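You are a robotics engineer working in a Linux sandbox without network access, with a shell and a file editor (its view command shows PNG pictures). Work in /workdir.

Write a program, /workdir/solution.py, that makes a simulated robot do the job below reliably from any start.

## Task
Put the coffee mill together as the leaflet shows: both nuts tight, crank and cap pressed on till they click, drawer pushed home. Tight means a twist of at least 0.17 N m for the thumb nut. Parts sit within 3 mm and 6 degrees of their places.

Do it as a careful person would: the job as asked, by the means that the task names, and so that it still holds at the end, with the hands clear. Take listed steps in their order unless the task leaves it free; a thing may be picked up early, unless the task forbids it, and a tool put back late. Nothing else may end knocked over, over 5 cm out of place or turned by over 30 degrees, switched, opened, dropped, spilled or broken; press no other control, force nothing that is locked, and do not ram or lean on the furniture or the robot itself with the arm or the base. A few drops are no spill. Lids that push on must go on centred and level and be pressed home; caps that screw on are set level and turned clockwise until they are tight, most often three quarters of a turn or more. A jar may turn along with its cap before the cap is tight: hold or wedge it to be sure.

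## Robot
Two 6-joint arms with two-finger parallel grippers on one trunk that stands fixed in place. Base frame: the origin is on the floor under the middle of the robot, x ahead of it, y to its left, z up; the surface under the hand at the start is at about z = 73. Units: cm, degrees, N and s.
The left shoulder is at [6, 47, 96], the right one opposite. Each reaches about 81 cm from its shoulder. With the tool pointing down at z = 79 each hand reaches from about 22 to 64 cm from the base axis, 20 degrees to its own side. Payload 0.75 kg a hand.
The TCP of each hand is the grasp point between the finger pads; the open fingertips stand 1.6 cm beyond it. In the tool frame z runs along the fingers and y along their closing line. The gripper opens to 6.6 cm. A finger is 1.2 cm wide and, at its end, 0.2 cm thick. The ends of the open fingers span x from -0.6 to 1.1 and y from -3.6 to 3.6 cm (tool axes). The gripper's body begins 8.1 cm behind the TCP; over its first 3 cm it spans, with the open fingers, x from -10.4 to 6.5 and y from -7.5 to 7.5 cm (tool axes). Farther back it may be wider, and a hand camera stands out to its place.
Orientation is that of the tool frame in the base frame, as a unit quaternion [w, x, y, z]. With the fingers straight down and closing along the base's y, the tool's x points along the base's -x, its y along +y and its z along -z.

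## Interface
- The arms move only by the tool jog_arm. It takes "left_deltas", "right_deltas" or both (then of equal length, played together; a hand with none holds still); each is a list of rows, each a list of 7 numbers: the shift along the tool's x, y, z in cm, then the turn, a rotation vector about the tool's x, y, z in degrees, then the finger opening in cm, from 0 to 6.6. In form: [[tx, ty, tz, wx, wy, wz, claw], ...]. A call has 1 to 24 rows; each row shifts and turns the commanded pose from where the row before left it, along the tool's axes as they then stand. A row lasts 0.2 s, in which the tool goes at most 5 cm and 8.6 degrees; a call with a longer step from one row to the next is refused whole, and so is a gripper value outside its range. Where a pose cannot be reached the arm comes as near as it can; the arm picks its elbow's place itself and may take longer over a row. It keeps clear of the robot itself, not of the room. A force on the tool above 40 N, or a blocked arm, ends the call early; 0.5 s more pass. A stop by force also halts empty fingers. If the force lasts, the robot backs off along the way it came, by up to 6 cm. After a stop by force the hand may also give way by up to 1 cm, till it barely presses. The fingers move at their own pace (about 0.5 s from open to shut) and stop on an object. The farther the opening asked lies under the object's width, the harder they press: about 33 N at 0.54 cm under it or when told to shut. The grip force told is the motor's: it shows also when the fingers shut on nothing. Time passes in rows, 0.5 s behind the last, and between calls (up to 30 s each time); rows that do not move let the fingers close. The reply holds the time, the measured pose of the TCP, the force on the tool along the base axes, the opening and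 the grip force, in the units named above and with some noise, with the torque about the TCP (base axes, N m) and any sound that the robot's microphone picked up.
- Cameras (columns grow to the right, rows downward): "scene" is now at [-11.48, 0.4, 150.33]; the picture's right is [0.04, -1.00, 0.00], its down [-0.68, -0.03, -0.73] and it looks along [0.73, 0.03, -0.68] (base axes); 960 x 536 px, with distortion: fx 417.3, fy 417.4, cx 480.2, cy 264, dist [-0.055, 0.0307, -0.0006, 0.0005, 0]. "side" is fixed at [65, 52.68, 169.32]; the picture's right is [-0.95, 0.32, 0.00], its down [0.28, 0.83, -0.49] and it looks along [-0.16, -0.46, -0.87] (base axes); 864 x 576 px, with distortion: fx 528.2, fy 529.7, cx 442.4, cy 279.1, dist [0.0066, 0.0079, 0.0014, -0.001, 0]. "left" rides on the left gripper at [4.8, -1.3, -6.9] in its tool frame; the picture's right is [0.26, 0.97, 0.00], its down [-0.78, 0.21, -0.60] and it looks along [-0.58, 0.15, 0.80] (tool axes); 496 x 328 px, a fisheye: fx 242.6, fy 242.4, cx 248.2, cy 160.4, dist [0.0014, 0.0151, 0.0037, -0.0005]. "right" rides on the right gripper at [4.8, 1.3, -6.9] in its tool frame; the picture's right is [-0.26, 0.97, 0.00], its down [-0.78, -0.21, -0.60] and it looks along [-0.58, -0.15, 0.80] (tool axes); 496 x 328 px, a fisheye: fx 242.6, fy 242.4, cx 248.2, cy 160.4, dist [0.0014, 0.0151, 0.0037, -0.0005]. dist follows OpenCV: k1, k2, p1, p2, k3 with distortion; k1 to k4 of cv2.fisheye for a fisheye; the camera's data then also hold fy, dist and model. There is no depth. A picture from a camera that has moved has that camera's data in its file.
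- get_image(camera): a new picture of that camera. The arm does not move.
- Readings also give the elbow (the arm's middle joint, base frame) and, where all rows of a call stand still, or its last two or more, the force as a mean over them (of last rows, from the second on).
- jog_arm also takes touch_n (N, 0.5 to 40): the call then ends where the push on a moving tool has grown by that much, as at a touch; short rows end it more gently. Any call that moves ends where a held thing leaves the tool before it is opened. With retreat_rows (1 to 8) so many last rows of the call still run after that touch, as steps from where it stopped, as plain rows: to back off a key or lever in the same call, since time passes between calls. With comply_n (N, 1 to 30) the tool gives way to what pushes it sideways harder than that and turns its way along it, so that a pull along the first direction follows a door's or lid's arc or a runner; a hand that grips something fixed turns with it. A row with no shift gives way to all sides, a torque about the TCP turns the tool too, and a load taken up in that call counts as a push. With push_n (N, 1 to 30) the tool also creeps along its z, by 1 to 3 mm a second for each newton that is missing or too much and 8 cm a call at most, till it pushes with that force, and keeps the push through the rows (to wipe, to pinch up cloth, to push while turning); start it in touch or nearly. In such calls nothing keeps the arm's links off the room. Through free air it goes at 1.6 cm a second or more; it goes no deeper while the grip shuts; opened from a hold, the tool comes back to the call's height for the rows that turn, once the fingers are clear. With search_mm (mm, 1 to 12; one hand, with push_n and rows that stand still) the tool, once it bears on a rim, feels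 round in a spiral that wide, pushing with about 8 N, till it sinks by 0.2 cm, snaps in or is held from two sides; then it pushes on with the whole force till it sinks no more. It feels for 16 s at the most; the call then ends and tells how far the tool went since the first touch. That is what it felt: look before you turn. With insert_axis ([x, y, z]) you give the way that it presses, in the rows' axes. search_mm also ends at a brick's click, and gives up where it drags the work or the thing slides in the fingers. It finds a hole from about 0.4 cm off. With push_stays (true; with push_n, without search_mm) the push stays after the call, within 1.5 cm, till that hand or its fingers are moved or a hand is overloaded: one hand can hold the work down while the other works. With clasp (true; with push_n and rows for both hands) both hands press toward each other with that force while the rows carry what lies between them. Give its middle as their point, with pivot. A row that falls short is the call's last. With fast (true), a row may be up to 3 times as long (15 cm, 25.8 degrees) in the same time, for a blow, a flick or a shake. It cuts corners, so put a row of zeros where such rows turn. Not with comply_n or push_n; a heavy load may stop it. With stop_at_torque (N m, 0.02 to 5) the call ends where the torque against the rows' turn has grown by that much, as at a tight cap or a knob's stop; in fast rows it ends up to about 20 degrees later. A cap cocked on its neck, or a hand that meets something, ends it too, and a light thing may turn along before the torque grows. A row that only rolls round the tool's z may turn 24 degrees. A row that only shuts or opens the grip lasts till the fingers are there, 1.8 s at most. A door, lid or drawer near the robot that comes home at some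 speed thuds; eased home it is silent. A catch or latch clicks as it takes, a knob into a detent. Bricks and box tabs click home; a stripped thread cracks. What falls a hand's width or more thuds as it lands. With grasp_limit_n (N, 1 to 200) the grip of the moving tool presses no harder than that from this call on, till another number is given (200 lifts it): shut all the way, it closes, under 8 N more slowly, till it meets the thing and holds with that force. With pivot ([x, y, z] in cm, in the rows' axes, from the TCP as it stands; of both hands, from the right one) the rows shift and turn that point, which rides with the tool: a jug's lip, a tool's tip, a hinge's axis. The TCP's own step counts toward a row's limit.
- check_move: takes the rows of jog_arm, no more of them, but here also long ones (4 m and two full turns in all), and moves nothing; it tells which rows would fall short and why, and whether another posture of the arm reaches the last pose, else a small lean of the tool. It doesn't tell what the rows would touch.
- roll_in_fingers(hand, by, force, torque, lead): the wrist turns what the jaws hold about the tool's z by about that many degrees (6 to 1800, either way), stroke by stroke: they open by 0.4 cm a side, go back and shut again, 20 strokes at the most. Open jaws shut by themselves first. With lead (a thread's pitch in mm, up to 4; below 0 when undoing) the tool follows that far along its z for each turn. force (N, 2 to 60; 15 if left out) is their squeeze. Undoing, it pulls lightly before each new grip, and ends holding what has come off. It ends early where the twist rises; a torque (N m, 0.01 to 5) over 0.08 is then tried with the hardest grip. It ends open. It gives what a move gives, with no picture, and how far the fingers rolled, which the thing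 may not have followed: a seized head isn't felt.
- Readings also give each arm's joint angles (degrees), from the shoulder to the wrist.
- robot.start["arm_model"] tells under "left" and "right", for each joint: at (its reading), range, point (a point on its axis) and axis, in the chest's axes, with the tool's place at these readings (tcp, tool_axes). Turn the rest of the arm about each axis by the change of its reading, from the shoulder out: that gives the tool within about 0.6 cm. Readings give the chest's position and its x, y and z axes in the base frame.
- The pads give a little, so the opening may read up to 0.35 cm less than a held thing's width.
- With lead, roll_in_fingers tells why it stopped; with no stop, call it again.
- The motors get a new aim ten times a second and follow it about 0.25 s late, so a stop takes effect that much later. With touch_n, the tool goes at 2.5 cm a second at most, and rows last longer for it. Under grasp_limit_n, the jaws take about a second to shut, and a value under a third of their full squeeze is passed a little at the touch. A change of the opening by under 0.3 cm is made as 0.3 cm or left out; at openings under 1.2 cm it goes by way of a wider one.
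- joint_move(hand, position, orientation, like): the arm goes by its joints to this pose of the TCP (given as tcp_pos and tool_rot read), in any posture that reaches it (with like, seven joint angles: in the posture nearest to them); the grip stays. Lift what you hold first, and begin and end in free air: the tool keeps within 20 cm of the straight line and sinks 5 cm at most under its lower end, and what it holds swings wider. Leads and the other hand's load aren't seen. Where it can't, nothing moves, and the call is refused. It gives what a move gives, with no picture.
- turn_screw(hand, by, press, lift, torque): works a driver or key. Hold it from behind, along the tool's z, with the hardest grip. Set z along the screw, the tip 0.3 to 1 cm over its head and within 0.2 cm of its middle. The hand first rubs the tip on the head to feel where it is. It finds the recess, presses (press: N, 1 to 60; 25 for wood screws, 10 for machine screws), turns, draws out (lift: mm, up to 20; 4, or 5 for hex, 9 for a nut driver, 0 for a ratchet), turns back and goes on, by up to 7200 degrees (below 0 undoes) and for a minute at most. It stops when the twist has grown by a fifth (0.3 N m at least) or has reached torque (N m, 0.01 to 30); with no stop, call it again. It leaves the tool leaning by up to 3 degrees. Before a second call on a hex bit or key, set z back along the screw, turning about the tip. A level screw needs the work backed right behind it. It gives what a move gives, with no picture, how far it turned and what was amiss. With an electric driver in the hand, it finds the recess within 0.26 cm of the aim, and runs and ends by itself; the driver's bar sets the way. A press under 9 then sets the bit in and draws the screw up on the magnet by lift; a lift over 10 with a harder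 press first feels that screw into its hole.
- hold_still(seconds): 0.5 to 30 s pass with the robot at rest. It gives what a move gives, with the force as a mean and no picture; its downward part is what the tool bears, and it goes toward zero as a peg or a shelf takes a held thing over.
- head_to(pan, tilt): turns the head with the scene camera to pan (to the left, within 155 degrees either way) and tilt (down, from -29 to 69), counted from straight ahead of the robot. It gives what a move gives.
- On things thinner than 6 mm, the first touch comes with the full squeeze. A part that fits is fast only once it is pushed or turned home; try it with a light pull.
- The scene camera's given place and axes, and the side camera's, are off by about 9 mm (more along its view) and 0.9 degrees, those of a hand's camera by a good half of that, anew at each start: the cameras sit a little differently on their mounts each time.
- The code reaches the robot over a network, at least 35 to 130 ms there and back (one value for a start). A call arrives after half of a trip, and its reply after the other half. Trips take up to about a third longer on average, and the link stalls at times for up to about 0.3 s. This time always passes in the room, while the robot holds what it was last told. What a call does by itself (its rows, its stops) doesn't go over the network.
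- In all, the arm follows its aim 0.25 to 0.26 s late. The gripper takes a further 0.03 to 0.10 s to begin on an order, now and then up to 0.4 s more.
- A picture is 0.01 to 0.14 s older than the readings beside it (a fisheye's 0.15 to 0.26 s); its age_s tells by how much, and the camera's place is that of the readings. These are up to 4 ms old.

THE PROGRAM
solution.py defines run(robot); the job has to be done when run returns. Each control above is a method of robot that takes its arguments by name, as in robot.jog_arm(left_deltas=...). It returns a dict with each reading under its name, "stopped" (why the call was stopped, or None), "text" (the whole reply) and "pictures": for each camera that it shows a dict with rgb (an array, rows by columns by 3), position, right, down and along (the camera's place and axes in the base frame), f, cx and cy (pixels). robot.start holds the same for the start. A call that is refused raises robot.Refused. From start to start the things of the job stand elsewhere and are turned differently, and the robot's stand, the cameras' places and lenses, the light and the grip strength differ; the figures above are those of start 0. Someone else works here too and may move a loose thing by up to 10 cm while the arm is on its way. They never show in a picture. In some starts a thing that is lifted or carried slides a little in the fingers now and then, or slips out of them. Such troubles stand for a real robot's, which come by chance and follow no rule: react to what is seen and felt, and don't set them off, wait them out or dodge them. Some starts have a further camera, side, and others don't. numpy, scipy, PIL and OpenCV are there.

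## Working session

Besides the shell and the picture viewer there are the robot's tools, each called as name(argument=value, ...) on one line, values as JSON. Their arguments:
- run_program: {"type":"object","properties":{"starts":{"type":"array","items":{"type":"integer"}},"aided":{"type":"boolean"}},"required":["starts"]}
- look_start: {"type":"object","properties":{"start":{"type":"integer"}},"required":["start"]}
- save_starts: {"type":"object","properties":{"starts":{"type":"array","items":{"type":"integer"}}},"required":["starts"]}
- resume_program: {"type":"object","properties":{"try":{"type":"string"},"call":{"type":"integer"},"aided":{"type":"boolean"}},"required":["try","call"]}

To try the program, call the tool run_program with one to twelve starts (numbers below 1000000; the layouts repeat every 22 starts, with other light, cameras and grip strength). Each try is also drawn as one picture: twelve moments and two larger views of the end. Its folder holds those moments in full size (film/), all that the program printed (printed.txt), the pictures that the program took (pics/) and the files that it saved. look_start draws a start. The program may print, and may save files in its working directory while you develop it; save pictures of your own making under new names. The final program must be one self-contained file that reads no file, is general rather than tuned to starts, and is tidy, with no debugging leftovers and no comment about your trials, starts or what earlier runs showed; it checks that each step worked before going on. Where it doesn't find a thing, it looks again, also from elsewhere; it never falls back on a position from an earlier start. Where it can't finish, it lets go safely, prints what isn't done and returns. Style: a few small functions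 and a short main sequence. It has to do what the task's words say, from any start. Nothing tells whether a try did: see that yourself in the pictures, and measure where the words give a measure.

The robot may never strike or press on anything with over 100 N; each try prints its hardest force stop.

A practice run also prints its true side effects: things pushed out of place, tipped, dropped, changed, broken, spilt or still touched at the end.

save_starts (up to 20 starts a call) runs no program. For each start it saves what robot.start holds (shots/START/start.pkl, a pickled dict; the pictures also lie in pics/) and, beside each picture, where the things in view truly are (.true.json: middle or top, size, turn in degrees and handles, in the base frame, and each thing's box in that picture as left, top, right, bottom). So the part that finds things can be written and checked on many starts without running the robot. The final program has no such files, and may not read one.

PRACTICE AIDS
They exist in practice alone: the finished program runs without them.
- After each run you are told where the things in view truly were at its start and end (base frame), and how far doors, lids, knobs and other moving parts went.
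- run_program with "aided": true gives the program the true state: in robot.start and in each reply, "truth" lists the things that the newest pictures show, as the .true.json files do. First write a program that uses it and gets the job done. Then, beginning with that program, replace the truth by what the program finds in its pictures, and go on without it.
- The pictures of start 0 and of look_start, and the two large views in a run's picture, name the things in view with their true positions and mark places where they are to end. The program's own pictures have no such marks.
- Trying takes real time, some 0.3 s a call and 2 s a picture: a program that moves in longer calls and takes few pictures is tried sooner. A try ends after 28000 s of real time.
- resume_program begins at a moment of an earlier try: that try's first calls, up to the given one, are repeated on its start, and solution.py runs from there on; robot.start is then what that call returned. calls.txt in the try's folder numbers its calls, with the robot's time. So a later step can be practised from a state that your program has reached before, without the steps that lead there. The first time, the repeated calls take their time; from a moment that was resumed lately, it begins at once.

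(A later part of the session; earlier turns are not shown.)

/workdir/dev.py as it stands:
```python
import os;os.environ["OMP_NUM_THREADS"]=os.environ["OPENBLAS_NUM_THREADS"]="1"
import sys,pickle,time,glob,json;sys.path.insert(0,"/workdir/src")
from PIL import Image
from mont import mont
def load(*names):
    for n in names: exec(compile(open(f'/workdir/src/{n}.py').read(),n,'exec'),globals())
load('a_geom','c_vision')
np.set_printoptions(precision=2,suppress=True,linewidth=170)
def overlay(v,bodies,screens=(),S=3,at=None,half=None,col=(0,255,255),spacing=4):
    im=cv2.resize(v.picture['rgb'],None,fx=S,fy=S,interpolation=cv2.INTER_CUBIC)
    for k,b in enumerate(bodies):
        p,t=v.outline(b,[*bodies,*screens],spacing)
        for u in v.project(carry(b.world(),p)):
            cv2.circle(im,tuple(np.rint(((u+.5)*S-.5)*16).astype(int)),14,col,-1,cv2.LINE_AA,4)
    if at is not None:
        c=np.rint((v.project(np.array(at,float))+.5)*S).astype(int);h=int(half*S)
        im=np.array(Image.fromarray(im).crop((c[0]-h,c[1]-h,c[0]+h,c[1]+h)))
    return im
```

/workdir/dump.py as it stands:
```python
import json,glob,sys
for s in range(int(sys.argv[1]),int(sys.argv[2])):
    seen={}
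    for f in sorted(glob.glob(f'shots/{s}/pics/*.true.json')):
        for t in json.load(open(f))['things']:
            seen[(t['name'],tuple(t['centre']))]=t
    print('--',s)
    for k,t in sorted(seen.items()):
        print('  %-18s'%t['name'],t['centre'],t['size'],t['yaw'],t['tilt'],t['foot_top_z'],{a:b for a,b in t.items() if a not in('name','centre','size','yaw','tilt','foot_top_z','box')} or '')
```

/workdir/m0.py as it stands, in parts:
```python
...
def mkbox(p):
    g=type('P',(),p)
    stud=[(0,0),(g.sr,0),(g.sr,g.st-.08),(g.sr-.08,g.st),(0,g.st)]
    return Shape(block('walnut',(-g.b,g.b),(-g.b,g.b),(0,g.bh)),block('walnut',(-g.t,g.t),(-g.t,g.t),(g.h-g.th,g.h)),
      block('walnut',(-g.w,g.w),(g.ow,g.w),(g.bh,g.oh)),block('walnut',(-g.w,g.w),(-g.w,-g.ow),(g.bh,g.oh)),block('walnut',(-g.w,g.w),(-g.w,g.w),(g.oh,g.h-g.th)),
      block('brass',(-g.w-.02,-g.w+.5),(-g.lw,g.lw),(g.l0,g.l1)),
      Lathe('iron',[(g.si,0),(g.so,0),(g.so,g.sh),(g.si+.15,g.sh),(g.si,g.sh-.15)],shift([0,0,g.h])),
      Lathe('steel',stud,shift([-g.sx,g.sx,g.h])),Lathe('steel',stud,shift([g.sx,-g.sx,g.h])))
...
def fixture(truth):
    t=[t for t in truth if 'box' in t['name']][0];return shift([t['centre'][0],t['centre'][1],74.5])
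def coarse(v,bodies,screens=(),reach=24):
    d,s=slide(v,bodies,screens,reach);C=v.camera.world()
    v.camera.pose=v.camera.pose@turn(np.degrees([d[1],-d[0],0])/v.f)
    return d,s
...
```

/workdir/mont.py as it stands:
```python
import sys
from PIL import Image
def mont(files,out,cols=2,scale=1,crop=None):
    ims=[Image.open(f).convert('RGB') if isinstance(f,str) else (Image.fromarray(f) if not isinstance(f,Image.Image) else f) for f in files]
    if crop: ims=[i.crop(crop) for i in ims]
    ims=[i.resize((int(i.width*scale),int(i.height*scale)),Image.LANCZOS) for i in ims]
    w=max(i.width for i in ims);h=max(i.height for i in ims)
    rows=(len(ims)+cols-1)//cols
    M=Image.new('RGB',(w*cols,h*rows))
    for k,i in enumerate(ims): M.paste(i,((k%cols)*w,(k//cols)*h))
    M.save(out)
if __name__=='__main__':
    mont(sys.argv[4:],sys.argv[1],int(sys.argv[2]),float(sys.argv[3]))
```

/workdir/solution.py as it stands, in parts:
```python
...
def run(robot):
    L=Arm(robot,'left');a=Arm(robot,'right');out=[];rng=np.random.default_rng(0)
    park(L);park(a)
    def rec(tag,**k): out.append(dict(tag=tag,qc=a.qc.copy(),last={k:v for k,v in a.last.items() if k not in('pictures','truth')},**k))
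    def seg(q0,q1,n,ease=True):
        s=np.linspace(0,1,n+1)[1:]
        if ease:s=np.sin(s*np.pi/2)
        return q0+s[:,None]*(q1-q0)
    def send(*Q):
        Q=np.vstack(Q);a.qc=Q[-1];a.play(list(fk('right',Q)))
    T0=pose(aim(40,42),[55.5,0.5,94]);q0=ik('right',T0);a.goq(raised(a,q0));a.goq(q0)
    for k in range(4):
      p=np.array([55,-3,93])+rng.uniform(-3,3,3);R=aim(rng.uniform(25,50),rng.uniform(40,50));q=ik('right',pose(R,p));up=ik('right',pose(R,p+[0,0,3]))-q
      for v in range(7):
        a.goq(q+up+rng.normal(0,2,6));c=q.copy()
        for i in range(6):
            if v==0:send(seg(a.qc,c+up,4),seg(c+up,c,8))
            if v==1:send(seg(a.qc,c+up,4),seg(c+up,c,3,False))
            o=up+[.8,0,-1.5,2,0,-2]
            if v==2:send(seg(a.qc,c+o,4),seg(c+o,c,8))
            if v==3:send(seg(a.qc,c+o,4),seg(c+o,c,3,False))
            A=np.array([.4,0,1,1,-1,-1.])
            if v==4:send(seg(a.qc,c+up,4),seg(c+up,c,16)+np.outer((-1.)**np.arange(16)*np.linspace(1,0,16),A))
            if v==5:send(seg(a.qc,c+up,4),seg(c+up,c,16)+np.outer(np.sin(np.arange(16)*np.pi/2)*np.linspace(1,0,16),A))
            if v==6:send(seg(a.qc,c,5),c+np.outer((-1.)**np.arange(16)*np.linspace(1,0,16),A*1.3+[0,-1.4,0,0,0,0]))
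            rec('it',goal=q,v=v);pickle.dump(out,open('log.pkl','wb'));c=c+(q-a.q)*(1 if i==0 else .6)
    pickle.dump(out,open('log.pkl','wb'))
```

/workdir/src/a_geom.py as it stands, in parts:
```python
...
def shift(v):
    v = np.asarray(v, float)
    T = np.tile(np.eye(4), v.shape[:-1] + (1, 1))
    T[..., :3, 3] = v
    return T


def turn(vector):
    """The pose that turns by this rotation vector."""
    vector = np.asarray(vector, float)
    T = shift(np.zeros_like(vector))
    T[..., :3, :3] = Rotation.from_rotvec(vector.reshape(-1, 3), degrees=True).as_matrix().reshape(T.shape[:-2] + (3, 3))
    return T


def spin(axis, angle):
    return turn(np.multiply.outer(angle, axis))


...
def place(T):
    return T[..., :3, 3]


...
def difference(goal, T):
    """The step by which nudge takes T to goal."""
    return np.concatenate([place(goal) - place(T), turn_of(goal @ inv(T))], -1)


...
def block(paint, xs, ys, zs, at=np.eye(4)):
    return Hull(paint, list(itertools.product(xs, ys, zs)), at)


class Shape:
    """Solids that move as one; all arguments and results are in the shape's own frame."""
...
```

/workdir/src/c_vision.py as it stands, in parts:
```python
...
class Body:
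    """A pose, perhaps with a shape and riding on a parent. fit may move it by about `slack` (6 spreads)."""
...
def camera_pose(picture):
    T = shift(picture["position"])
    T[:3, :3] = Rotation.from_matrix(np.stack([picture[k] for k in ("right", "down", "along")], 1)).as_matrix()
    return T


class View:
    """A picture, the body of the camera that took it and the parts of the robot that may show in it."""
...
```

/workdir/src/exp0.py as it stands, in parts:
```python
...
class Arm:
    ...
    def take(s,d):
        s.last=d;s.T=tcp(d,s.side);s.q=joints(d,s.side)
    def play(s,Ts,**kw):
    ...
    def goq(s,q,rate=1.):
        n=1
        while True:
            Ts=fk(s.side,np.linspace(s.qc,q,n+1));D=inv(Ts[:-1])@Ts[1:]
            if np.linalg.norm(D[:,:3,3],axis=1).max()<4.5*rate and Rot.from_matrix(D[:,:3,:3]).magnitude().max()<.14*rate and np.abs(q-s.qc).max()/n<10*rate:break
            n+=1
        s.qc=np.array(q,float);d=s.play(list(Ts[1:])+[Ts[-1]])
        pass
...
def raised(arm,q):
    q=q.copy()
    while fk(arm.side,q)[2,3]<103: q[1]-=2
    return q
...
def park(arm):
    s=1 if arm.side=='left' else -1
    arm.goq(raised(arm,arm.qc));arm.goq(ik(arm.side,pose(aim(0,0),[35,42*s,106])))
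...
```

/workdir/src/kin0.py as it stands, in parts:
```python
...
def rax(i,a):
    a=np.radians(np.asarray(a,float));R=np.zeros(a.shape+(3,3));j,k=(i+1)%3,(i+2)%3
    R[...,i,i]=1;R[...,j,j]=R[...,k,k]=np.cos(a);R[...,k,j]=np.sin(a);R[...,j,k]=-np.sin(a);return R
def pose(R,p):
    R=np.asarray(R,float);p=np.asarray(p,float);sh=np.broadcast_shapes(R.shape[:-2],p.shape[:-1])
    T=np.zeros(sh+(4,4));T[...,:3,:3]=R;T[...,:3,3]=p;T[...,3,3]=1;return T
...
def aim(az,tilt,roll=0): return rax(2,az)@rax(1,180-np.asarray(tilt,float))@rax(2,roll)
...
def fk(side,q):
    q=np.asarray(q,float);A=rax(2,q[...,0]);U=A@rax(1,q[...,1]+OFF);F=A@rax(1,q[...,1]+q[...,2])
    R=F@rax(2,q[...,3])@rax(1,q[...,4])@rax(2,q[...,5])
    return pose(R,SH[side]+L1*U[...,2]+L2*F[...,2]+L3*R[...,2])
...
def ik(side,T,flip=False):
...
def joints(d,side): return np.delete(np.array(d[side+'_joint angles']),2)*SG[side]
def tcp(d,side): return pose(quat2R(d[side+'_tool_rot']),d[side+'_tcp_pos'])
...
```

```bash
cd /workdir; cat > m10.py <<'EOF'
from dev import *
import kin0
O=pickle.load(open(f'runs/011_start4/log.pkl','rb'))
for i,e in enumerate(O):
  if e['v'] in(0,6) and i%6 in (0,1,2,5):
    d=e['last'];print(e['v'],i,e['qc']-kin0.joints(d,'right'),difference(kin0.tcp(d,'right'),kin0.fk('right',e['qc'])),d['right_ft_force'])
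EOF
python3 m10.py
```

```text
0 0 [-0.12  0.34  0.64 -0.6  -0.48  0.75] [ 0.04  0.22  0.7   0.32 -0.35  0.13] [0.9, 2.1, 3.4]
0 1 [-0.24  0.28  0.48  0.2  -0.37 -0.39] [ 0.02  0.23  0.67  0.55 -0.39 -0.23] [0.4, 0.2, 3.2]
0 2 [-0.01  0.24  0.98 -1.62 -0.6   1.42] [ 0.12  0.22  0.71  0.58 -0.06 -0.14] [1.2, 1.8, 3.9]
0 5 [ 0.06  0.35  0.47 -0.45 -0.19  0.23] [ 0.18  0.03  0.63  0.54 -0.32 -0.32] [1.2, 1.4, 3.5]
6 36 [ 0.18 -0.56  0.44 -0.5   0.02  0.25] [ 0.19 -0.01 -0.29  0.23  0.2  -0.25] [-0.9, -0.9, 0.1]
6 37 [ 0.16 -1.02  0.38 -1.1  -0.17  1.11] [ 0.08 -0.11 -0.9  -0.47  0.78  0.02] [3.6, 3.4, -1.2]
6 38 [ 0.05 -0.9   0.44 -0.46  0.02  0.22] [ 0.09  0.03 -0.76 -0.2   0.58 -0.24] [2.0, 2.3, -1.6]
6 41 [ 0.18 -0.85  0.65 -0.91 -0.23  0.79] [ 0.18 -0.06 -0.59 -0.2   0.52 -0.15] [-1.9, -1.6, -1.3]
0 42 [ 0.08 -0.96  1.39 -0.45 -0.54  0.19] [ 0.3   0.19 -0.1   0.24  0.29 -0.04] [6.2, 5.3, 3.3]
0 43 [ 0.15 -0.91  1.08 -0.8  -0.49  0.47] [ 0.25  0.11 -0.39  0.26  0.61  0.05] [8.0, 5.5, 1.7]
0 44 [ 0.3  -0.79  1.39 -0.71 -0.86  0.54] [0.33 0.11 0.02 0.15 0.33 0.09] [4.1, 4.1, 3.1]
0 47 [ 0.4  -0.43  1.19 -0.47 -0.62  0.45] [ 0.43 -0.04  0.26  0.25 -0.03 -0.14] [1.0, 1.2, 2.2]
6 78 [ 0.08 -1.76  1.19 -0.35 -0.64  0.19] [ 0.22  0.16 -1.13 -0.51  1.04  0.05] [-2.1, -0.6, -2.9]
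6 79 [ 0.35 -1.41  1.28 -0.6  -0.59  0.37] [ 0.42  0.01 -0.73 -0.13  0.83 -0.26] [4.7, 3.4, 1.0]
6 80 [ 0.22 -1.21  1.43 -0.55 -0.76  0.28] [ 0.34  0.09 -0.45 -0.03  0.65 -0.03] [0.1, -0.6, -0.7]
6 83 [ 0.28 -0.97  1.41 -0.11 -0.86 -0.17] [ 0.36  0.03 -0.25 -0.11  0.47 -0.32] [-6.2, -4.3, -1.0]
0 84 [ 0.31 -0.61  1.99 -0.51 -1.18  0.52] [ 0.5   0.12  0.6   0.35 -0.06 -0.01] [1.3, 0.7, 3.4]
0 85 [ 0.41 -1.21  1.78 -0.71 -0.75  0.55] [ 0.56  0.04 -0.3   0.08  0.38 -0.3 ] [6.7, 6.2, 2.5]
0 86 [ 0.37 -1.38  2.05 -0.34 -1.1   0.16] [ 0.58  0.06 -0.3  -0.05  0.45 -0.4 ] [6.8, 7.7, 1.4]
0 89 [ 0.38 -0.67  2.08 -0.29 -0.96  0.29] [ 0.58  0.14  0.52  0.4  -0.16 -0.19] [2.3, 3.0, 3.4]
6 120 [ 0.31 -2.01  1.89 -0.71 -0.58  0.72] [ 0.57  0.17 -1.   -0.32  0.6  -0.03] [4.6, 4.4, -0.6]
6 121 [ 0.31 -1.81  2.28 -0.21 -1.35  0.05] [ 0.54  0.13 -0.69 -0.59  0.79 -0.42] [-1.6, -1.0, -0.6]
6 122 [ 0.41 -1.7   1.71 -0.62 -0.82  0.64] [ 0.53  0.04 -0.84 -0.41  0.73 -0.12] [-0.1, -1.0, -0.8]
6 125 [ 0.44 -1.65  2.06 -0.71 -0.94  0.61] [ 0.58  0.12 -0.56 -0.16  0.58 -0.11] [-3.5, -3.0, -1.7]
0 126 [ 0.44 -1.11  2.18 -0.26 -0.66  0.04] [ 0.74  0.11  0.19  0.52 -0.04 -0.45] [-2.6, -2.1, 2.3]
0 127 [ 0.49 -1.12  2.26 -0.52 -0.43  0.19] [ 0.79  0.2   0.22  0.83 -0.17 -0.56] [1.6, 1.6, 2.3]
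0 128 [ 0.41 -1.12  2.61 -0.48 -1.09  0.28] [ 0.83  0.2   0.4   0.5  -0.07 -0.49] [1.7, 2.7, 2.9]
0 131 [ 0.31 -1.04  2.44 -0.32 -0.87  0.24] [ 0.74  0.25  0.4   0.57 -0.25 -0.31] [0.1, -0.2, 4.2]
6 162 [ 0.34 -1.81  2.68 -0.26 -1.06  0.04] [ 0.7   0.19 -0.44  0.05  0.43 -0.43] [0.1, -1.0, 0.0]
6 163 [ 0.29 -2.42  2.26 -0.62 -1.03  0.59] [ 0.52  0.14 -1.34 -0.69  0.98 -0.12] [1.4, 0.8, -2.7]
6 164 [ 0.25 -2.28  2.31 -0.64 -1.01  0.42] [ 0.5   0.17 -1.19 -0.46  1.   -0.09] [-4.6, -4.4, -3.0]
6 167 [ 0.25 -2.22  2.78 -0.6  -1.05  0.5 ] [ 0.64  0.34 -0.78 -0.1   0.49 -0.19] [6.4, 6.3, -0.5]
```

```bash
cd /workdir; cat > m10.py <<'EOF'
from dev import *
import kin0
def jac(side,q):
    T=kin0.fk(side,q);return np.stack([difference(kin0.fk(side,q+.01*e),T)/.01 for e in np.eye(6)],-1)
def tau(d,side='right'):
    q=kin0.joints(d,side);return (jac(side,q)*np.array([.01]*3+[np.pi/180]*3)[:,None]*180/np.pi).T@np.r_[d[side+'_ft_force'],d[side+'_torque']]
O=pickle.load(open(f'runs/007_start0/log.pkl','rb'))
es=[e for e in O if e['side']=='right']
for e in es[8:48]:
    d=e['last'];q=kin0.joints(d,'right');print((e['qc']-es[0]['qc'])[0].round(1),q-es[0]['qc'],e['qc']-q,tau(d))
EOF
python3 m10.py
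```

```text
-1.6 [-1.4   0.1  -2.03 -1.24 -0.85 -1.92] [-0.2  -1.7   0.43 -0.36 -0.75  0.32] [-0.03  1.32 -0.27  0.12 -0.56  0.11]
-1.8 [-1.5   0.1  -2.23 -1.84 -1.05 -1.62] [-0.3  -1.9   0.43  0.04 -0.75 -0.18] [ 0.19  1.69  0.15  0.11 -0.34  0.05]
-2.0 [-1.8   0.1  -2.43 -1.84 -1.15 -2.12] [-0.2  -2.1   0.43 -0.16 -0.85  0.12] [ 0.43  3.5   1.86  0.13  0.31 -0.01]
-2.2 [-2.    0.1  -3.13 -2.14 -0.85 -2.32] [-0.2  -2.3   0.93 -0.06 -1.35  0.12] [ 0.2   2.66  1.05  0.13 -0.01  0.04]
-2.4 [-2.3  -0.1  -3.13 -2.14 -1.25 -2.52] [-0.1  -2.3   0.73 -0.26 -1.15  0.12] [ 0.48  2.68  0.08  0.22 -0.75  0.1 ]
-2.6 [-2.4  -0.5  -3.23 -2.24 -2.05 -2.62] [-0.2  -2.1   0.63 -0.36 -0.55  0.02] [ 0.41  0.63 -2.72  0.1  -2.43  0.08]
-2.8 [-2.6  -0.6  -3.53 -2.34 -1.85 -3.22] [-0.2  -2.2   0.73 -0.46 -0.95  0.42] [0.1  3.49 2.01 0.15 0.43 0.05]
-3.0 [-2.7  -0.6  -4.03 -2.94 -1.65 -2.92] [-0.3  -2.4   1.03 -0.06 -1.35 -0.08] [ 0.64  2.37 -0.27  0.21 -0.98  0.06]
-3.2 [-2.9  -0.9  -4.03 -3.14 -2.15 -3.22] [-0.3  -2.3   0.83 -0.06 -1.05  0.02] [ 0.33  2.95  1.05  0.2  -0.13  0.07]
-3.0 [-2.9  -0.9  -4.03 -2.84 -2.15 -3.32] [-0.1  -2.1   1.03 -0.16 -0.85  0.32] [ 0.95  1.61 -0.79  0.12 -1.32 -0.02]
-2.8 [-2.9  -0.9  -3.73 -2.34 -2.25 -3.32] [ 0.1  -1.9   0.93 -0.46 -0.55  0.52] [ 0.22 -0.23 -3.49 -0.12 -2.84 -0.05]
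-2.6 [-2.8  -1.   -3.43 -2.54 -2.25 -2.92] [ 0.2  -1.6   0.83 -0.06 -0.35  0.32] [ 0.44  0.34 -2.33  0.02 -2.18 -0.  ]
-2.4 [-2.5  -1.   -3.03 -2.74 -2.15 -2.22] [ 0.1  -1.4   0.63  0.34 -0.25 -0.18] [-0.34 -0.49 -2.8  -0.06 -2.21  0.08]
-2.2 [-2.5  -1.   -3.03 -2.04 -1.75 -2.52] [ 0.3  -1.2   0.83 -0.16 -0.45  0.32] [-0.14 -0.07 -0.96 -0.04 -0.9  -0.01]
-2.0 [-2.2  -1.   -2.83 -1.54 -1.35 -2.52] [ 0.2  -1.    0.83 -0.46 -0.65  0.52] [-0.06 -0.97 -1.36  0.03 -0.82  0.07]
-1.8 [-1.9  -1.1  -2.13 -2.14 -1.55 -1.62] [ 0.1  -0.7   0.33  0.34 -0.25 -0.18] [-0.01 -1.5  -3.07 -0.04 -2.01  0.03]
-1.6 [-1.8  -1.1  -2.13 -1.94 -0.95 -1.52] [ 0.2  -0.5   0.53  0.34 -0.65 -0.08] [-0.4   0.69  1.97 -0.1   1.38 -0.06]
-1.4 [-1.5  -1.1  -2.13 -1.94 -0.65 -1.22] [ 0.1  -0.3   0.73  0.54 -0.75 -0.18] [ 0.2   0.43  2.02  0.01  1.46 -0.08]
-1.2 [-1.3  -1.1  -1.83 -1.54 -0.85 -1.12] [ 0.1  -0.1   0.63  0.34 -0.35 -0.08] [-0.62 -2.49 -2.39 -0.28 -1.08 -0.07]
-1.0 [-1.1  -0.7  -1.73 -1.44 -0.25 -1.02] [ 0.1  -0.3   0.73  0.44 -0.75  0.02] [-0.63  0.61  2.11 -0.12  1.54 -0.05]
-0.8 [-1.   -0.4  -1.73 -0.94 -0.05 -0.72] [ 0.2  -0.4   0.93  0.14 -0.75 -0.08] [-0.65  0.06  2.04 -0.21  1.63 -0.1 ]
-0.6 [-0.9  -0.1  -1.83 -0.44  0.45 -0.92] [ 0.3  -0.5   1.23 -0.16 -1.05  0.32] [-0.41 -0.03  1.74 -0.12  1.42 -0.05]
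-0.4 [-0.5  -0.1  -1.43 -0.54  0.25 -0.42] [ 0.1  -0.3   1.03  0.14 -0.65  0.02] [ 0.33 -2.23 -2.01 -0.07 -0.88 -0.06]
-0.2 [-0.5  -0.   -1.43 -0.34  0.45 -0.32] [ 0.3  -0.2   1.23  0.14 -0.65  0.12] [-0.12 -2.14 -1.55 -0.12 -0.61 -0.06]
0.0 [-0.1  -0.   -0.73 -0.34  0.35  0.18] [ 0.1   0.    0.73  0.34 -0.35 -0.18] [-0.43 -2.8  -2.35 -0.11 -0.92  0.02]
0.2 [ 0.1   0.2  -0.63 -0.34  0.45  0.48] [ 0.1   0.    0.83  0.54 -0.25 -0.28] [ 0.63 -1.86 -1.47  0.06 -0.63 -0.03]
0.4 [ 0.2   0.5  -0.53  0.16  0.75  0.58] [ 0.2  -0.1   0.93  0.24 -0.35 -0.18] [-0.32 -1.65 -0.72 -0.18 -0.17 -0.08]
0.6 [ 0.4   0.6  -0.03  0.46  0.85  0.48] [ 0.2   0.    0.63  0.14 -0.25  0.12] [-0.35 -0.98  0.35 -0.    0.54  0.05]
0.8 [0.7  0.8  0.17 0.16 1.05 1.18] [ 0.1   0.    0.63  0.64 -0.25 -0.38] [-0.04 -2.34 -1.87 -0.13 -0.68 -0.05]
1.0 [0.9  0.9  0.47 0.56 1.25 1.18] [ 0.1   0.1   0.53  0.44 -0.25 -0.18] [-0.32 -0.97  0.12 -0.14  0.29 -0.05]
1.2 [1.1  1.1  0.57 0.56 1.55 1.58] [ 0.1   0.1   0.63  0.64 -0.35 -0.38] [-0.41 -1.97 -1.44 -0.18 -0.49 -0.03]
1.4 [1.2  1.2  0.97 1.16 1.55 1.38] [ 0.2   0.2   0.43  0.24 -0.15  0.02] [ 0.16 -2.2  -1.01 -0.12 -0.12 -0.08]
1.6 [1.5  1.3  1.27 1.16 1.65 1.88] [ 0.1   0.3   0.33  0.44 -0.05 -0.28] [-0.62 -2.4  -1.82 -0.19 -0.61 -0.04]
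1.4 [1.5  1.5  0.97 1.26 2.15 1.38] [-0.1  -0.1   0.43  0.14 -0.75  0.02] [-0.17  1.31  3.63 -0.08  2.54 -0.07]
1.2 [1.4  1.6  0.47 1.36 2.45 1.18] [-0.2  -0.4   0.73 -0.16 -1.25  0.02] [-0.15  1.27  3.58  0.14  2.61  0.09]
1.0 [1.1  1.6  0.47 1.36 1.75 0.88] [-0.1  -0.6   0.53 -0.36 -0.75  0.12] [ 0.29  0.94  1.94  0.08  1.33 -0.  ]
0.8 [1.1  1.6  0.07 0.96 1.95 0.78] [-0.3  -0.8   0.73 -0.16 -1.15  0.02] [-0.2   1.18  2.69  0.13  1.76  0.1 ]
0.6 [0.8  1.6  0.17 0.76 0.95 0.58] [-0.2  -1.    0.43 -0.16 -0.35  0.02] [ 0.18 -0.26 -2.28  0.12 -1.75  0.1 ]
0.4 [0.5  1.6  0.07 0.76 1.05 0.18] [-0.1  -1.2   0.33 -0.36 -0.65  0.22] [0.28 2.05 1.99 0.06 0.95 0.  ]
0.2 [ 0.4   1.6  -0.23  0.26  0.95  0.28] [-0.2  -1.4   0.43 -0.06 -0.75 -0.08] [ 0.3   1.55  0.35  0.13 -0.13  0.02]
```

```bash
cd /workdir; cat src/kin0.py src/exp0.py > solution.py; cat >> solution.py <<'EOF'
def run(robot):
    L=Arm(robot,'left');a=Arm(robot,'right');out=[];rng=np.random.default_rng(0)
    park(L);park(a)
    def rec(tag,**k): out.append(dict(tag=tag,cmd=a.cmd.copy(),last={k:v for k,v in a.last.items() if k not in('pictures','truth')},**k));pickle.dump(out,open('log.pkl','wb'))
    def mv(*steps):
        rows=[]
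        for v in steps:
            rows.append([*map(float,a.cmd[:3,:3].T@v),0,0,0,6.6]);a.cmd=a.cmd.copy();a.cmd[:3,3]+=v
        a.take(robot.jog_arm(right_deltas=rows))
    T0=pose(aim(43,42),[55.5,0.5,92]);q0=ik('right',T0);a.goq(raised(a,q0));a.goq(q0);rec('go')
    u=np.array([np.cos(.75),np.sin(.75),0]);w=np.array([-u[1],u[0],0]);z=np.array([0,0,1.])
    for k in range(4):mv(u*.001);rec('tiny')
    for nm,d in(('rad',u),('lat',w)):
      for s in(1,-1):
        for k in range(12):mv(d*.05*s);rec(nm)
    for k in range(12):mv(-z*.1);rec('z')
    for k in range(8):mv(*[z*1.]*4,*[-z*.5]*8);rec('bob')
    for k in range(8):mv(*[z*.5]*1,*[-z*.5]*1);rec('bob2')
    for k in range(8):a.play([a.cmd@pose(rax(1,.1),[0,0,0])]);rec('rot')
EOF
cat > m10.py <<'EOF'
from dev import *
import kin0
O=pickle.load(open(f'runs/{sys.argv[1]}/log.pkl','rb'));B=spin(Z,-43)[:3,:3];p0=place(O[0]['cmd'])
for e in O:
    d=e['last'];q=kin0.joints(d,'right');print(e['tag'],B@(place(e['cmd'])-p0),B@(np.array(d['right_tcp_pos'])-p0),kin0.ik('right',e['cmd'])-q,(B@d['right_ft_force']).round(0))
EOF
```

```text
(no output)
```

run_program(starts=[4])

```text
start 4: the program ran to its end; ended at 100 s after 94 calls; force stops 0; side effects: none; picture: runs/012_start4/film.png
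truly, at the start (base frame, cm): burr spindle middle [63.1, 30.9, 79.5], turned -25.0 degrees; burr ring middle [52.4, 17.1, 75.3], turned 165.0 degrees; bean hopper middle [54.5, -14.5, 77.2], turned 0.0 degrees; hopper lid middle [65.4, -22.4, 75.4], turned 101.0 degrees; setting collar middle [53.6, -29.9, 75.1], turned -69.0 degrees; grounds drawer middle [40.2, 12.3, 76.2], turned 136.0 degrees; thumb nut middle [43.9, -8.5, 75.3], turned -15.0 degrees; thumb nut middle [42.8, -22.9, 75.3], turned 58.0 degrees; mill crank middle [53.8, 26.0, 75.6], turned 140.0 degrees; spindle cap middle [43.8, -4.3, 75.4], turned -162.0 degrees; mill box middle [55.5, 0.5, 79.1], turned -90.0 degrees; coffee mill board middle [54.5, 0.5, 73.7], turned -90.0 degrees
truly, at the end (base frame, cm): burr spindle middle [63.1, 30.9, 79.5], turned -25.0 degrees; burr ring middle [52.4, 17.1, 75.3], turned 165.0 degrees; bean hopper middle [54.5, -14.5, 77.2], turned 0.0 degrees; hopper lid middle [65.4, -22.4, 75.4], turned 101.0 degrees; setting collar middle [53.6, -29.9, 75.1], turned -69.0 degrees; grounds drawer middle [40.2, 12.3, 76.2], turned 136.0 degrees; thumb nut middle [43.9, -8.5, 75.3], turned -15.0 degrees; thumb nut middle [42.8, -22.9, 75.3], turned 58.0 degrees; mill crank middle [53.8, 26.0, 75.6], turned 140.0 degrees; spindle cap middle [43.8, -4.3, 75.4], turned -162.0 degrees; mill box middle [55.5, 0.5, 79.1], turned -90.0 degrees; coffee mill board middle [54.5, 0.5, 73.7], turned -90.0 degrees; coffee mill leaflet middle [79.1, 26.2, 86.3], turned -90.0 degrees
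```

```bash
cd /workdir; python3 m10.py 012_start4 | tr -s ' '
```

```text
go [0. 0. 0.] [0.15 0.03 0.34] [ 0.02 -0.23 0.93 -0.23 -0.59 0.15] [-6. -0. 2.]
tiny [ 0. -0. 0.] [0.15 0.03 0.33] [ 0.02 -0.23 0.92 -0.23 -0.58 0.15] [-7. 1. 2.]
tiny [ 0. -0. 0.] [0.15 0.03 0.31] [ 0.02 -0.23 0.92 -0.23 -0.58 0.15] [-7. -0. 2.]
tiny [ 0. -0. 0.] [0.16 0.03 0.3 ] [ 0.02 -0.22 0.91 -0.22 -0.58 0.15] [-6. 0. 3.]
tiny [ 0. -0. 0.] [0.16 0.03 0.29] [ 0.02 -0.22 0.91 -0.22 -0.58 0.15] [-6. 1. 2.]
rad [ 0.05 -0. 0. ] [0.15 0.03 0.28] [ 0.02 -0.09 0.66 -0.22 -0.46 0.15] [-5. -0. 1.]
rad [ 0.1 -0. 0. ] [0.16 0.03 0.26] [ 0.02 0.05 0.4 -0.22 -0.34 0.14] [-6. -0. 2.]
rad [ 0.15 -0. 0. ] [0.16 0.03 0.25] [ 0.01 0.08 0.15 -0.21 -0.22 0.14] [-6. 0. 2.]
rad [ 0.2 -0. 0. ] [0.16 0.03 0.24] [ 0.01 0.22 -0.11 -0.21 -0.1 0.13] [-9. -0. 1.]
rad [ 0.25 -0. 0. ] [0.22 0.01 0.03] [ 0.01 0.06 -0.07 -0.3 -0.08 0.12] [-18. -0. -2.]
rad [ 0.3 -0. 0. ] [0.22 0.01 0.03] [ 0.01 0.2 -0.23 -0.2 -0.06 0.12] [-15. -1. -1.]
rad [ 0.35 -0. 0. ] [0.23 0.01 0.04] [ 0.01 0.23 -0.49 -0.2 0.06 0.11] [-14. -0. -2.]
rad [ 0.4 -0. 0. ] [0.28 0.01 0.09] [ 0.01 0.27 -0.35 -0.29 -0.02 0.11] [-18. 0. -2.]
rad [ 0.45 -0. 0. ] [0.29 0. 0.1 ] [ 0.01 0.41 -0.61 -0.29 0.11 0.1 ] [-17. -0. -2.]
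rad [ 0.5 -0. 0. ] [0.3 0.01 0.1 ] [ 0.01 0.55 -0.88 -0.28 0.23 0.1 ] [-16. 0. -1.]
rad [ 0.55 -0. 0. ] [0.35 0.01 0.06] [ 0.01 0.5 -0.85 -0.28 0.16 0.09] [-18. -1. -2.]
rad [ 0.6 -0. 0. ] [0.36 0.01 0.11] [ 0.01 0.54 -0.81 -0.28 0.08 0.09] [-17. -1. -1.]
rad [ 0.55 -0. 0. ] [0.37 0.01 0.12] [ 0.01 0.4 -0.45 -0.28 -0.04 0.09] [-17. -1. -1.]
rad [ 0.5 -0. 0. ] [ 0.38 -0. 0.12] [ 0.01 0.25 -0.18 -0.28 -0.17 0.1 ] [-3. 1. 1.]
rad [ 0.45 -0. 0. ] [ 0.4 -0. 0.12] [ 0.01 0.11 0.09 -0.29 -0.29 0.1 ] [1. 0. 2.]
rad [ 0.4 -0. 0. ] [0.42 0.01 0.12] [ 0.01 -0.03 0.35 -0.29 -0.32 0.11] [ 7. -0. 2.]
rad [ 0.35 -0. 0. ] [0.42 0.01 0.11] [ 0.01 -0.17 0.61 -0.3 -0.44 0.11] [5. 1. 3.]
rad [ 0.3 -0. 0. ] [0.41 0. 0.08] [ 0.01 -0.4 0.87 -0.3 -0.56 0.12] [5. 0. 2.]
rad [ 0.25 -0. 0. ] [ 0.39 0.01 -0.13] [ 0.01 -0.54 0.73 -0.2 -0.38 0.12] [9. 0. 2.]
rad [ 0.2 -0. 0. ] [ 0.31 -0. -0.3 ] [ 0.01 -0.68 0.69 -0.21 -0.4 0.13] [10. 0. 1.]
rad [ 0.15 -0. 0. ] [ 0.31 -0. -0.31] [ 0.01 -0.82 0.95 -0.21 -0.42 0.14] [11. 0. 1.]
rad [ 0.1 -0. 0. ] [ 0.18 0.01 -0.68] [ 0.02 -0.95 0.6 -0.22 -0.34 0.14] [14. -1. 1.]
rad [ 0.05 -0. 0. ] [ 0.13 -0.01 -0.79] [ 0.02 -1.09 0.76 -0.32 -0.36 0.15] [16. 1. -0.]
rad [ 0. -0. 0.] [ 0.01 0.01 -1.12] [ 0.02 -1.22 0.51 -0.32 -0.28 0.15] [17. 1. -0.]
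lat [0. 0.05 0. ] [-0.04 -0.01 -1.23] [ 0.07 -1.22 0.2 -0.28 -0.17 0.24] [18. 1. -0.]
lat [0. 0.1 0. ] [-0.04 -0. -1.23] [ 0.12 -1.12 0.2 -0.34 -0.17 0.32] [10. 1. -1.]
lat [0. 0.15 0. ] [-0.04 -0. -1.21] [ 0.17 -1.11 0.19 -0.4 -0.17 0.3 ] [ 3. -0. -2.]
lat [0. 0.2 0. ] [-0.04 -0.01 -1.18] [ 0.22 -1.11 0.19 -0.45 -0.16 0.39] [11. -1. 0.]
lat [0. 0.25 0. ] [-0.05 -0.01 -1.18] [ 0.28 -1.11 0.18 -0.51 -0.06 0.37] [ 9. 0. -3.]
lat [0. 0.3 0. ] [-0.05 0.05 -1.16] [ 0.33 -1.1 0.18 -0.47 -0.06 0.36] [ 5. -0. -1.]
lat [0. 0.35 0. ] [-0.04 0.09 -1.14] [ 0.28 -1.1 0.17 -0.43 -0.05 0.34] [ 4. -1. -3.]
lat [0. 0.4 0. ] [-0.03 0.15 -1.13] [ 0.23 -1. 0.16 -0.48 -0.05 0.32] [ 4. -1. -3.]
lat [0. 0.45 0. ] [-0.06 0.2 -1.09] [ 0.28 -0.99 0.16 -0.44 -0.04 0.31] [ 3. -0. -2.]
lat [0. 0.5 0. ] [-0.07 0.25 -1.07] [ 0.24 -0.99 0.15 -0.4 -0.04 0.29] [ 1. 0. -2.]
lat [0. 0.55 0. ] [-0.06 0.27 -1.06] [ 0.29 -0.99 0.14 -0.45 -0.03 0.38] [ 9. -0. -2.]
lat [0. 0.6 0. ] [-0.04 0.34 -1.07] [ 0.34 -0.98 0.14 -0.51 -0.13 0.36] [ 2. -1. -2.]
lat [0. 0.55 0. ] [-0.03 0.35 -1.05] [ 0.19 -0.99 0.14 -0.45 -0.13 0.28] [ 2. -1. -2.]
lat [0. 0.5 0. ] [-0.03 0.35 -1.03] [ 0.14 -0.99 0.15 -0.4 -0.14 0.19] [ 6. 0. -1.]
lat [0. 0.45 0. ] [-0.03 0.35 -1.02] [ 0.08 -0.99 0.16 -0.34 -0.14 0.11] [ 5. -0. -1.]
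lat [0. 0.4 0. ] [-0.04 0.34 -1.01] [ 0.03 -0.9 0.16 -0.28 -0.15 0.02] [ 5. 0. -2.]
lat [0. 0.35 0. ] [-0.04 0.35 -0.99] [ 0.08 -0.9 0.17 -0.23 -0.15 0.14] [-2. -1. -4.]
lat [0. 0.3 0. ] [-0.04 0.35 -0.97] [ 0.03 -0.9 0.18 -0.17 -0.16 0.06] [-3. 1. -2.]
lat [0. 0.25 0. ] [-0.02 0.35 -0.95] [-0.02 -0.91 0.18 -0.11 -0.16 -0.03] [-1. 1. -2.]
lat [0. 0.2 0. ] [-0.02 0.35 -0.94] [-0.08 -0.91 0.19 -0.05 -0.16 -0.11] [-1. 1. -1.]
lat [0. 0.15 0. ] [-0.01 0.31 -0.92] [-0.13 -0.91 0.19 -0.1 -0.17 -0.1 ] [ 2. 0. -2.]
lat [0. 0.1 0. ] [-0.02 0.15 -0.89] [ 0.02 -0.92 0.3 -0.24 -0.17 0.02] [11. 1. -1.]
lat [0. 0.05 0. ] [-0.03 0.12 -0.88] [-0.03 -0.92 0.2 -0.18 -0.17 0.14] [ 4. 0. -1.]
lat [ 0. -0. 0.] [-0.03 0.12 -0.87] [-0.08 -0.92 0.21 -0.12 -0.18 0.05] [ 4. 0. -2.]
z [ 0. -0. -0.1] [-0.02 0.11 -0.86] [-0.08 -0.77 0.31 -0.13 -0.33 0.06] [ 4. 1. -2.]
z [ 0. -0. -0.2] [-0.02 0.11 -0.85] [-0.08 -0.72 0.4 -0.13 -0.48 0.06] [ 0. -0. -1.]
z [ 0. -0. -0.3] [-0.01 0.12 -0.84] [-0.08 -0.67 0.5 -0.14 -0.52 0.07] [ 2. 1. -1.]
z [ 0. -0. -0.4] [ 0.02 0.11 -0.94] [-0.08 -0.61 0.39 -0.14 -0.27 0.07] [12. 1. 1.]
z [ 0. -0. -0.5] [ 0.05 0.11 -0.92] [-0.08 -0.56 0.49 -0.14 -0.32 0.08] [11. 0. 1.]
z [ 0. -0. -0.6] [ 0.05 0.11 -0.92] [-0.08 -0.5 0.58 -0.15 -0.47 0.08] [10. -0. 1.]
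z [ 0. -0. -0.7] [-0. 0.11 -1.14] [-0.08 -0.45 0.27 -0.15 -0.21 -0.01] [11. 1. 0.]
z [ 0. -0. -0.8] [ 0.01 0.11 -1.12] [-0.08 -0.39 0.36 -0.26 -0.26 -0.01] [10. 1. 1.]
z [ 0. -0. -0.9] [ 0.02 0.11 -1.12] [-0.08 -0.34 0.35 -0.26 -0.31 -0. ] [9. 0. 1.]
z [ 0. -0. -1.] [-0.04 0.1 -1.32] [-0.08 -0.28 0.14 -0.26 -0.15 0. ] [11. 1. 2.]
z [ 0. -0. -1.1] [-0.02 0.1 -1.3 ] [-0.08 -0.22 0.13 -0.27 -0.2 0.01] [9. 1. 1.]
z [ 0. -0. -1.2] [-0. 0.1 -1.3] [-0.08 -0.17 0.22 -0.27 -0.24 0.01] [8. 1. 2.]
bob [ 0. -0. -1.2] [ 0.07 0.1 -0.58] [-0.08 0.43 0.22 -0.27 -0.14 0.21] [0. 1. 3.]
bob [ 0. -0. -1.2] [ 0.19 0.09 -0.37] [ 0.02 0.33 0.72 -0.27 -0.44 0.21] [2. 0. 4.]
bob [ 0. -0. -1.2] [ 0.11 0.1 -0.46] [ 0.02 0.33 0.62 -0.27 -0.54 0.21] [4. 1. 3.]
bob [ 0. -0. -1.2] [ 0.22 0.08 -0.19] [ 0.02 0.23 1.22 -0.37 -0.94 0.31] [3. 0. 3.]
bob [ 0. -0. -1.2] [ 0.27 0.06 -0.33] [ 0.02 0.03 1.32 -0.37 -0.84 0.31] [3. 0. 3.]
bob [ 0. -0. -1.2] [ 0.15 0.05 -0.56] [ 0.02 0.03 1.02 -0.37 -0.74 0.21] [5. 1. 4.]
bob [ 0. -0. -1.2] [ 0.25 0.03 -0.37] [ 0.02 0.03 1.22 -0.37 -0.84 0.31] [4. 1. 4.]
bob [ 0. -0. -1.2] [ 0.31 0.02 -0.27] [ 0.02 -0.07 1.62 -0.37 -1.04 0.31] [2. 0. 4.]
bob2 [ 0. -0. -1.2] [ 0.29 0.05 -0.4 ] [ 0.02 -0.07 1.42 -0.37 -0.94 0.31] [ 3. -0. 4.]
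bob2 [ 0. -0. -1.2] [ 0.25 0.02 -0.46] [ 0.02 -0.07 1.42 -0.37 -1.04 0.31] [3. 0. 2.]
bob2 [ 0. -0. -1.2] [ 0.22 0.04 -0.66] [ 0.02 -0.17 1.42 -0.37 -1.14 0.31] [-8. 0. 2.]
bob2 [ 0. -0. -1.2] [ 0.18 0.03 -0.7 ] [ 0.02 -0.27 1.42 -0.37 -1.24 0.31] [-2. -0. 2.]
bob2 [ 0. -0. -1.2] [ 0.2 0.04 -0.7 ] [ 0.02 -0.27 1.42 -0.37 -1.14 0.21] [-2. -0. 2.]
bob2 [ 0. -0. -1.2] [ 0.23 0.04 -0.7 ] [ 0.02 -0.27 1.42 -0.27 -1.14 0.11] [ 3. -1. 3.]
bob2 [ 0. -0. -1.2] [ 0.18 0.03 -0.73] [ 0.02 -0.27 1.42 -0.27 -1.14 0.11] [-6. -1. 3.]
bob2 [ 0. -0. -1.2] [ 0.15 0.03 -0.77] [ 0.02 -0.27 1.42 -0.27 -1.24 0.11] [-8. 1. 3.]
rot [ 0. -0. -1.2] [ 0.11 0. -0.99] [ 0.02 -0.41 1.27 -0.26 -1.25 0.2 ] [-18. -1. -0.]
rot [ 0. -0. -1.2] [ 0.15 -0. -0.95] [ 0.02 -0.36 1.32 -0.26 -1.25 0.19] [-18. -0. -0.]
rot [ 0. -0. -1.2] [ 0.16 0.01 -0.94] [ 0.02 -0.4 1.27 -0.25 -1.06 0.19] [-16. 1. -0.]
rot [ 0. -0. -1.2] [ 0.15 0.02 -0.93] [ 0.02 -0.35 1.12 -0.24 -0.86 0.18] [-16. 1. -1.]
rot [ 0. -0. -1.2] [ 0.06 0.02 -1.02] [ 0.01 -0.29 0.97 -0.23 -1.07 0.17] [-16. 0. -0.]
rot [ 0. -0. -1.2] [ 0.08 0.02 -1.01] [ 0.01 -0.23 0.92 -0.22 -0.87 0.16] [-15. -0. 0.]
rot [ 0. -0. -1.2] [ 0.08 0.02 -1.01] [ 0.01 -0.18 0.77 -0.22 -0.68 0.16] [-13. -1. -0.]
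rot [ 0. -0. -1.2] [ 0.11 0. -0.85] [ 0.01 -0.22 1.11 -0.31 -1.18 0.15] [-17. -0. -0.]
```

```bash
cd /workdir; ls runs/012_start4; sed -n '5,8p;70,72p;90,92p' runs/012_start4/calls.txt | cut -c1-400
```

```text
calls.txt
film
film.png
log.pkl
pics
printed.txt
solution.py
5 9.7 s jog_arm
6 11.1 s jog_arm
7 11.9 s jog_arm
8 12.8 s jog_arm
70 62.3 s jog_arm
71 65.3 s jog_arm
72 68.2 s jog_arm
90 97.3 s jog_arm
91 98.1 s jog_arm
92 98.9 s jog_arm
```

```bash
cd /workdir; mkdir -p /tmp/rp; cat > m10.py <<'EOF'
from dev import *
import kin0
O=pickle.load(open('runs/011_start4/log.pkl','rb'));start=pickle.load(open('shots/4/start.pkl','rb'))
src=open('runs/011_start4/solution.py').read().replace("pickle.dump(out,open('log.pkl','wb'))","None").replace("rec('it',goal=q,v=v);","a.take(NEXT());")
G={};exec(src,G);rows=[];marks=[]
class R:
    def jog_arm(s,**k):
        rows.extend(k.get('right_deltas',[]));return dict(start,stopped=None)
R.start=start
def NEXT():
    marks.append(len(rows));return O[len(marks)-1]['last']
G['NEXT']=NEXT;G['run'](R());rows=np.array(rows)
for a,b in((9,9),(2,9),(2,2),(2,1),(3,2),(1,1),(9,1),(2,0)):
    T=kin0.tcp(start,'right');Ts=[]
    for r in rows:T=T@shift(r[:3].round(a))@turn(r[3:6].round(b));Ts.append(T)
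    lag=np.array([kin0.ik('right',Ts[m-1])-kin0.joints(e['last'],'right') for m,e in zip(marks,O) if e['v']<6])
    print(a,b,'mean',lag.mean(0),'sd',lag.std(0),'diff sd',np.diff(lag,axis=0).std(0)/1.41)
EOF
python3 m10.py
```

```text
9 9 mean [ 0.23 -0.71  1.68 -0.6  -0.74  0.44] sd [0.17 0.68 0.91 0.36 0.44 0.41] diff sd [0.07 0.16 0.23 0.31 0.22 0.34]
2 9 mean [ 0.02  0.14  0.39 -0.36 -0.28  0.1 ] sd [0.1  0.29 0.23 0.38 0.26 0.45] diff sd [0.07 0.16 0.23 0.31 0.23 0.34]
2 2 mean [ 0.    0.1   0.48 -0.3  -0.42  0.17] sd [0.1  0.29 0.23 0.36 0.24 0.39] diff sd [0.07 0.16 0.23 0.31 0.22 0.34]
2 1 mean [-0.25 -0.28  1.15  2.79 -0.7  -2.93] sd [0.35 0.44 0.62 2.43 0.94 2.43] diff sd [0.07 0.16 0.24 0.35 0.27 0.39]
3 2 mean [ 0.19 -0.74  1.76 -0.52 -0.87  0.48] sd [0.17 0.69 0.93 0.36 0.43 0.43] diff sd [0.07 0.16 0.23 0.32 0.22 0.35]
1 1 mean [ 1.08 -8.6   7.43  1.07  1.16 -0.5 ] sd [1.07 5.69 5.17 2.05 1.36 2.02] diff sd [0.12 0.33 0.43 0.37 0.28 0.42]
9 1 mean [-0.06 -1.13  2.44  2.62 -1.16 -2.68] sd [0.32 0.89 1.25 2.36 0.99 2.31] diff sd [0.07 0.16 0.23 0.35 0.25 0.4 ]
2 0 mean [ -4.5   -0.91   3.9   27.11   2.2  -30.05] sd [ 2.4   1.9   3.71 13.64  7.35 14.88] diff sd [0.29 0.26 0.56 2.07 0.7  2.09]
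```

```bash
cd /workdir; python3 dump.py 0 22 | grep -i "leaflet\|box" | awk '{$1=$1};1' | cut -c1-90 | paste - - | head -24; python3 - <<'EOF'
import pickle
s=pickle.load(open('/workdir/shots/4/start.pkl','rb'));print([k for k in s]);print(s['arm_model']['right'])
EOF
cat > m10.py <<'EOF'
from common import *
D=pickle.load(open('runs/006_start0/log.pkl','rb'));F=m0.fixture(D['truth']);ims=[]
P=Body(Shape(block('black',(-20,18),(-60,60),(73,83.3))),np.eye(4))
for e in D['log'][:2]:
    v=View(e['pic'],Body(None,camera_pose(e['pic']),(1,1)));B=[Body(m0.mkbox(m0.BOX),F),Body(m0.BOARD,F)];m0.coarse(v,B);fit([v],B)
    ims.append(overlay(v,[P,*B],S=1))
mont(ims,'v/a.png',2)
EOF
python3 m10.py
```

```text
mill box [55.5, 0.5, 79.1] [12.8, 12.8, 9.3] -90.0 0 [74.5, 83.8]	mill box [55.5, -4.5, 79.1] [12.8, 12.8, 9.3] -90.0 0 [74.5, 83.8]
mill box [55.5, 0.5, 79.1] [12.8, 12.8, 9.3] -90.0 0 [74.5, 83.8]	mill box [55.5, -9.5, 79.1] [12.8, 12.8, 9.3] -90.0 0 [74.5, 83.8]
mill box [55.5, 0.5, 79.1] [12.8, 12.8, 9.3] -90.0 0 [74.5, 83.8]	mill box [55.5, 0.5, 79.1] [12.8, 12.8, 9.3] -90.0 0 [74.5, 83.8]
mill box [55.5, 0.5, 79.1] [12.8, 12.8, 9.3] -90.0 0 [74.5, 83.8]	mill box [55.5, -4.5, 79.1] [12.8, 12.8, 9.3] -90.0 0 [74.5, 83.8]
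mill box [55.5, 0.5, 79.1] [12.8, 12.8, 9.3] -90.0 0 [74.5, 83.8]	mill box [55.5, -4.5, 79.1] [12.8, 12.8, 9.3] -90.0 0 [74.5, 83.8]
coffee mill leaflet [79.6, 19.1, 86.3] [42.0, 19.3, 26.5] -92.0 0 [73.0, 99.5]	mill box [55.5, 0.5, 79.1] [12.8, 12.8, 9.3] -90.0 0 [74.5, 83.8]
mill box [55.5, -4.5, 79.1] [12.8, 12.8, 9.3] -90.0 0 [74.5, 83.8]	mill box [55.5, 0.5, 79.1] [12.8, 12.8, 9.3] -90.0 0 [74.5, 83.8]
mill box [55.5, -4.5, 79.1] [12.8, 12.8, 9.3] -90.0 0 [74.5, 83.8]	mill box [55.5, 0.5, 79.1] [12.8, 12.8, 9.3] -90.0 0 [74.5, 83.8]
mill box [55.5, -4.5, 79.1] [12.8, 12.8, 9.3] -90.0 0 [74.5, 83.8]	mill box [55.5, 0.5, 79.1] [12.8, 12.8, 9.3] -90.0 0 [74.5, 83.8]
mill box [55.5, 0.5, 79.1] [12.8, 12.8, 9.3] -90.0 0 [74.5, 83.8]	mill box [55.5, 0.5, 79.1] [12.8, 12.8, 9.3] -90.0 0 [74.5, 83.8]
mill box [55.5, 0.5, 79.1] [12.8, 12.8, 9.3] -90.0 0 [74.5, 83.8]	mill box [55.5, -9.5, 79.1] [12.8, 12.8, 9.3] -90.0 0 [74.5, 83.8]
mill box [55.5, -9.5, 79.1] [12.8, 12.8, 9.3] -90.0 0 [74.5, 83.8]	
['stopped', 'text', 'time_s', 'left_tcp_pos', 'left_tool_rot', 'left_ft_force', 'left_torque', 'left_finger_gap', 'left_finger_force', 'left_joint angles', 'left_elbow', 'right_tcp_pos', 'right_tool_rot', 'right_ft_force', 'right_torque', 'right_finger_gap', 'right_finger_force', 'right_joint angles', 'right_elbow', 'chest position', 'chest axes', 'head pan, tilt', 'pictures', 'arm_model']
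{'at': [52.86, 21.16, 0.0, 63.22, 0.15, 96.58, 52.54], 'range': [[-175.0, 175.0], [-104.0, 70.0], [0.0, 0.0], [2.0, 178.0], [-175.0, 175.0], [-105.0, 126.0], [-175.0, 175.0]], 'point': [[6.0, -47.0, -4.81], [6.0, -47.0, 0.0], [6.0, -47.0, 0.0], [15.89, -33.94, 25.83], [27.91, -18.07, 27.79], [33.92, -10.14, 28.77], [33.79, -10.26, 18.29]], 'axis': [[0.0, 0.0, 1.0], [-0.7972, 0.6038, 0.0], [0.0, 0.0, 0.0], [-0.7972, 0.6038, 0.0], [0.6009, 0.7933, 0.098], [-0.7973, 0.6036, 0.0026], [-0.0122, -0.0118, -0.9999]], 'slides': [False, False, False, False, False, False, False], 'tcp': [33.68, -10.38, 8.8], 'tool_axes': [[-0.9999, -0.005, 0.0114], [-0.0051, 0.9999, -0.0117], [-0.0114, -0.0118, -0.9999]]}
```

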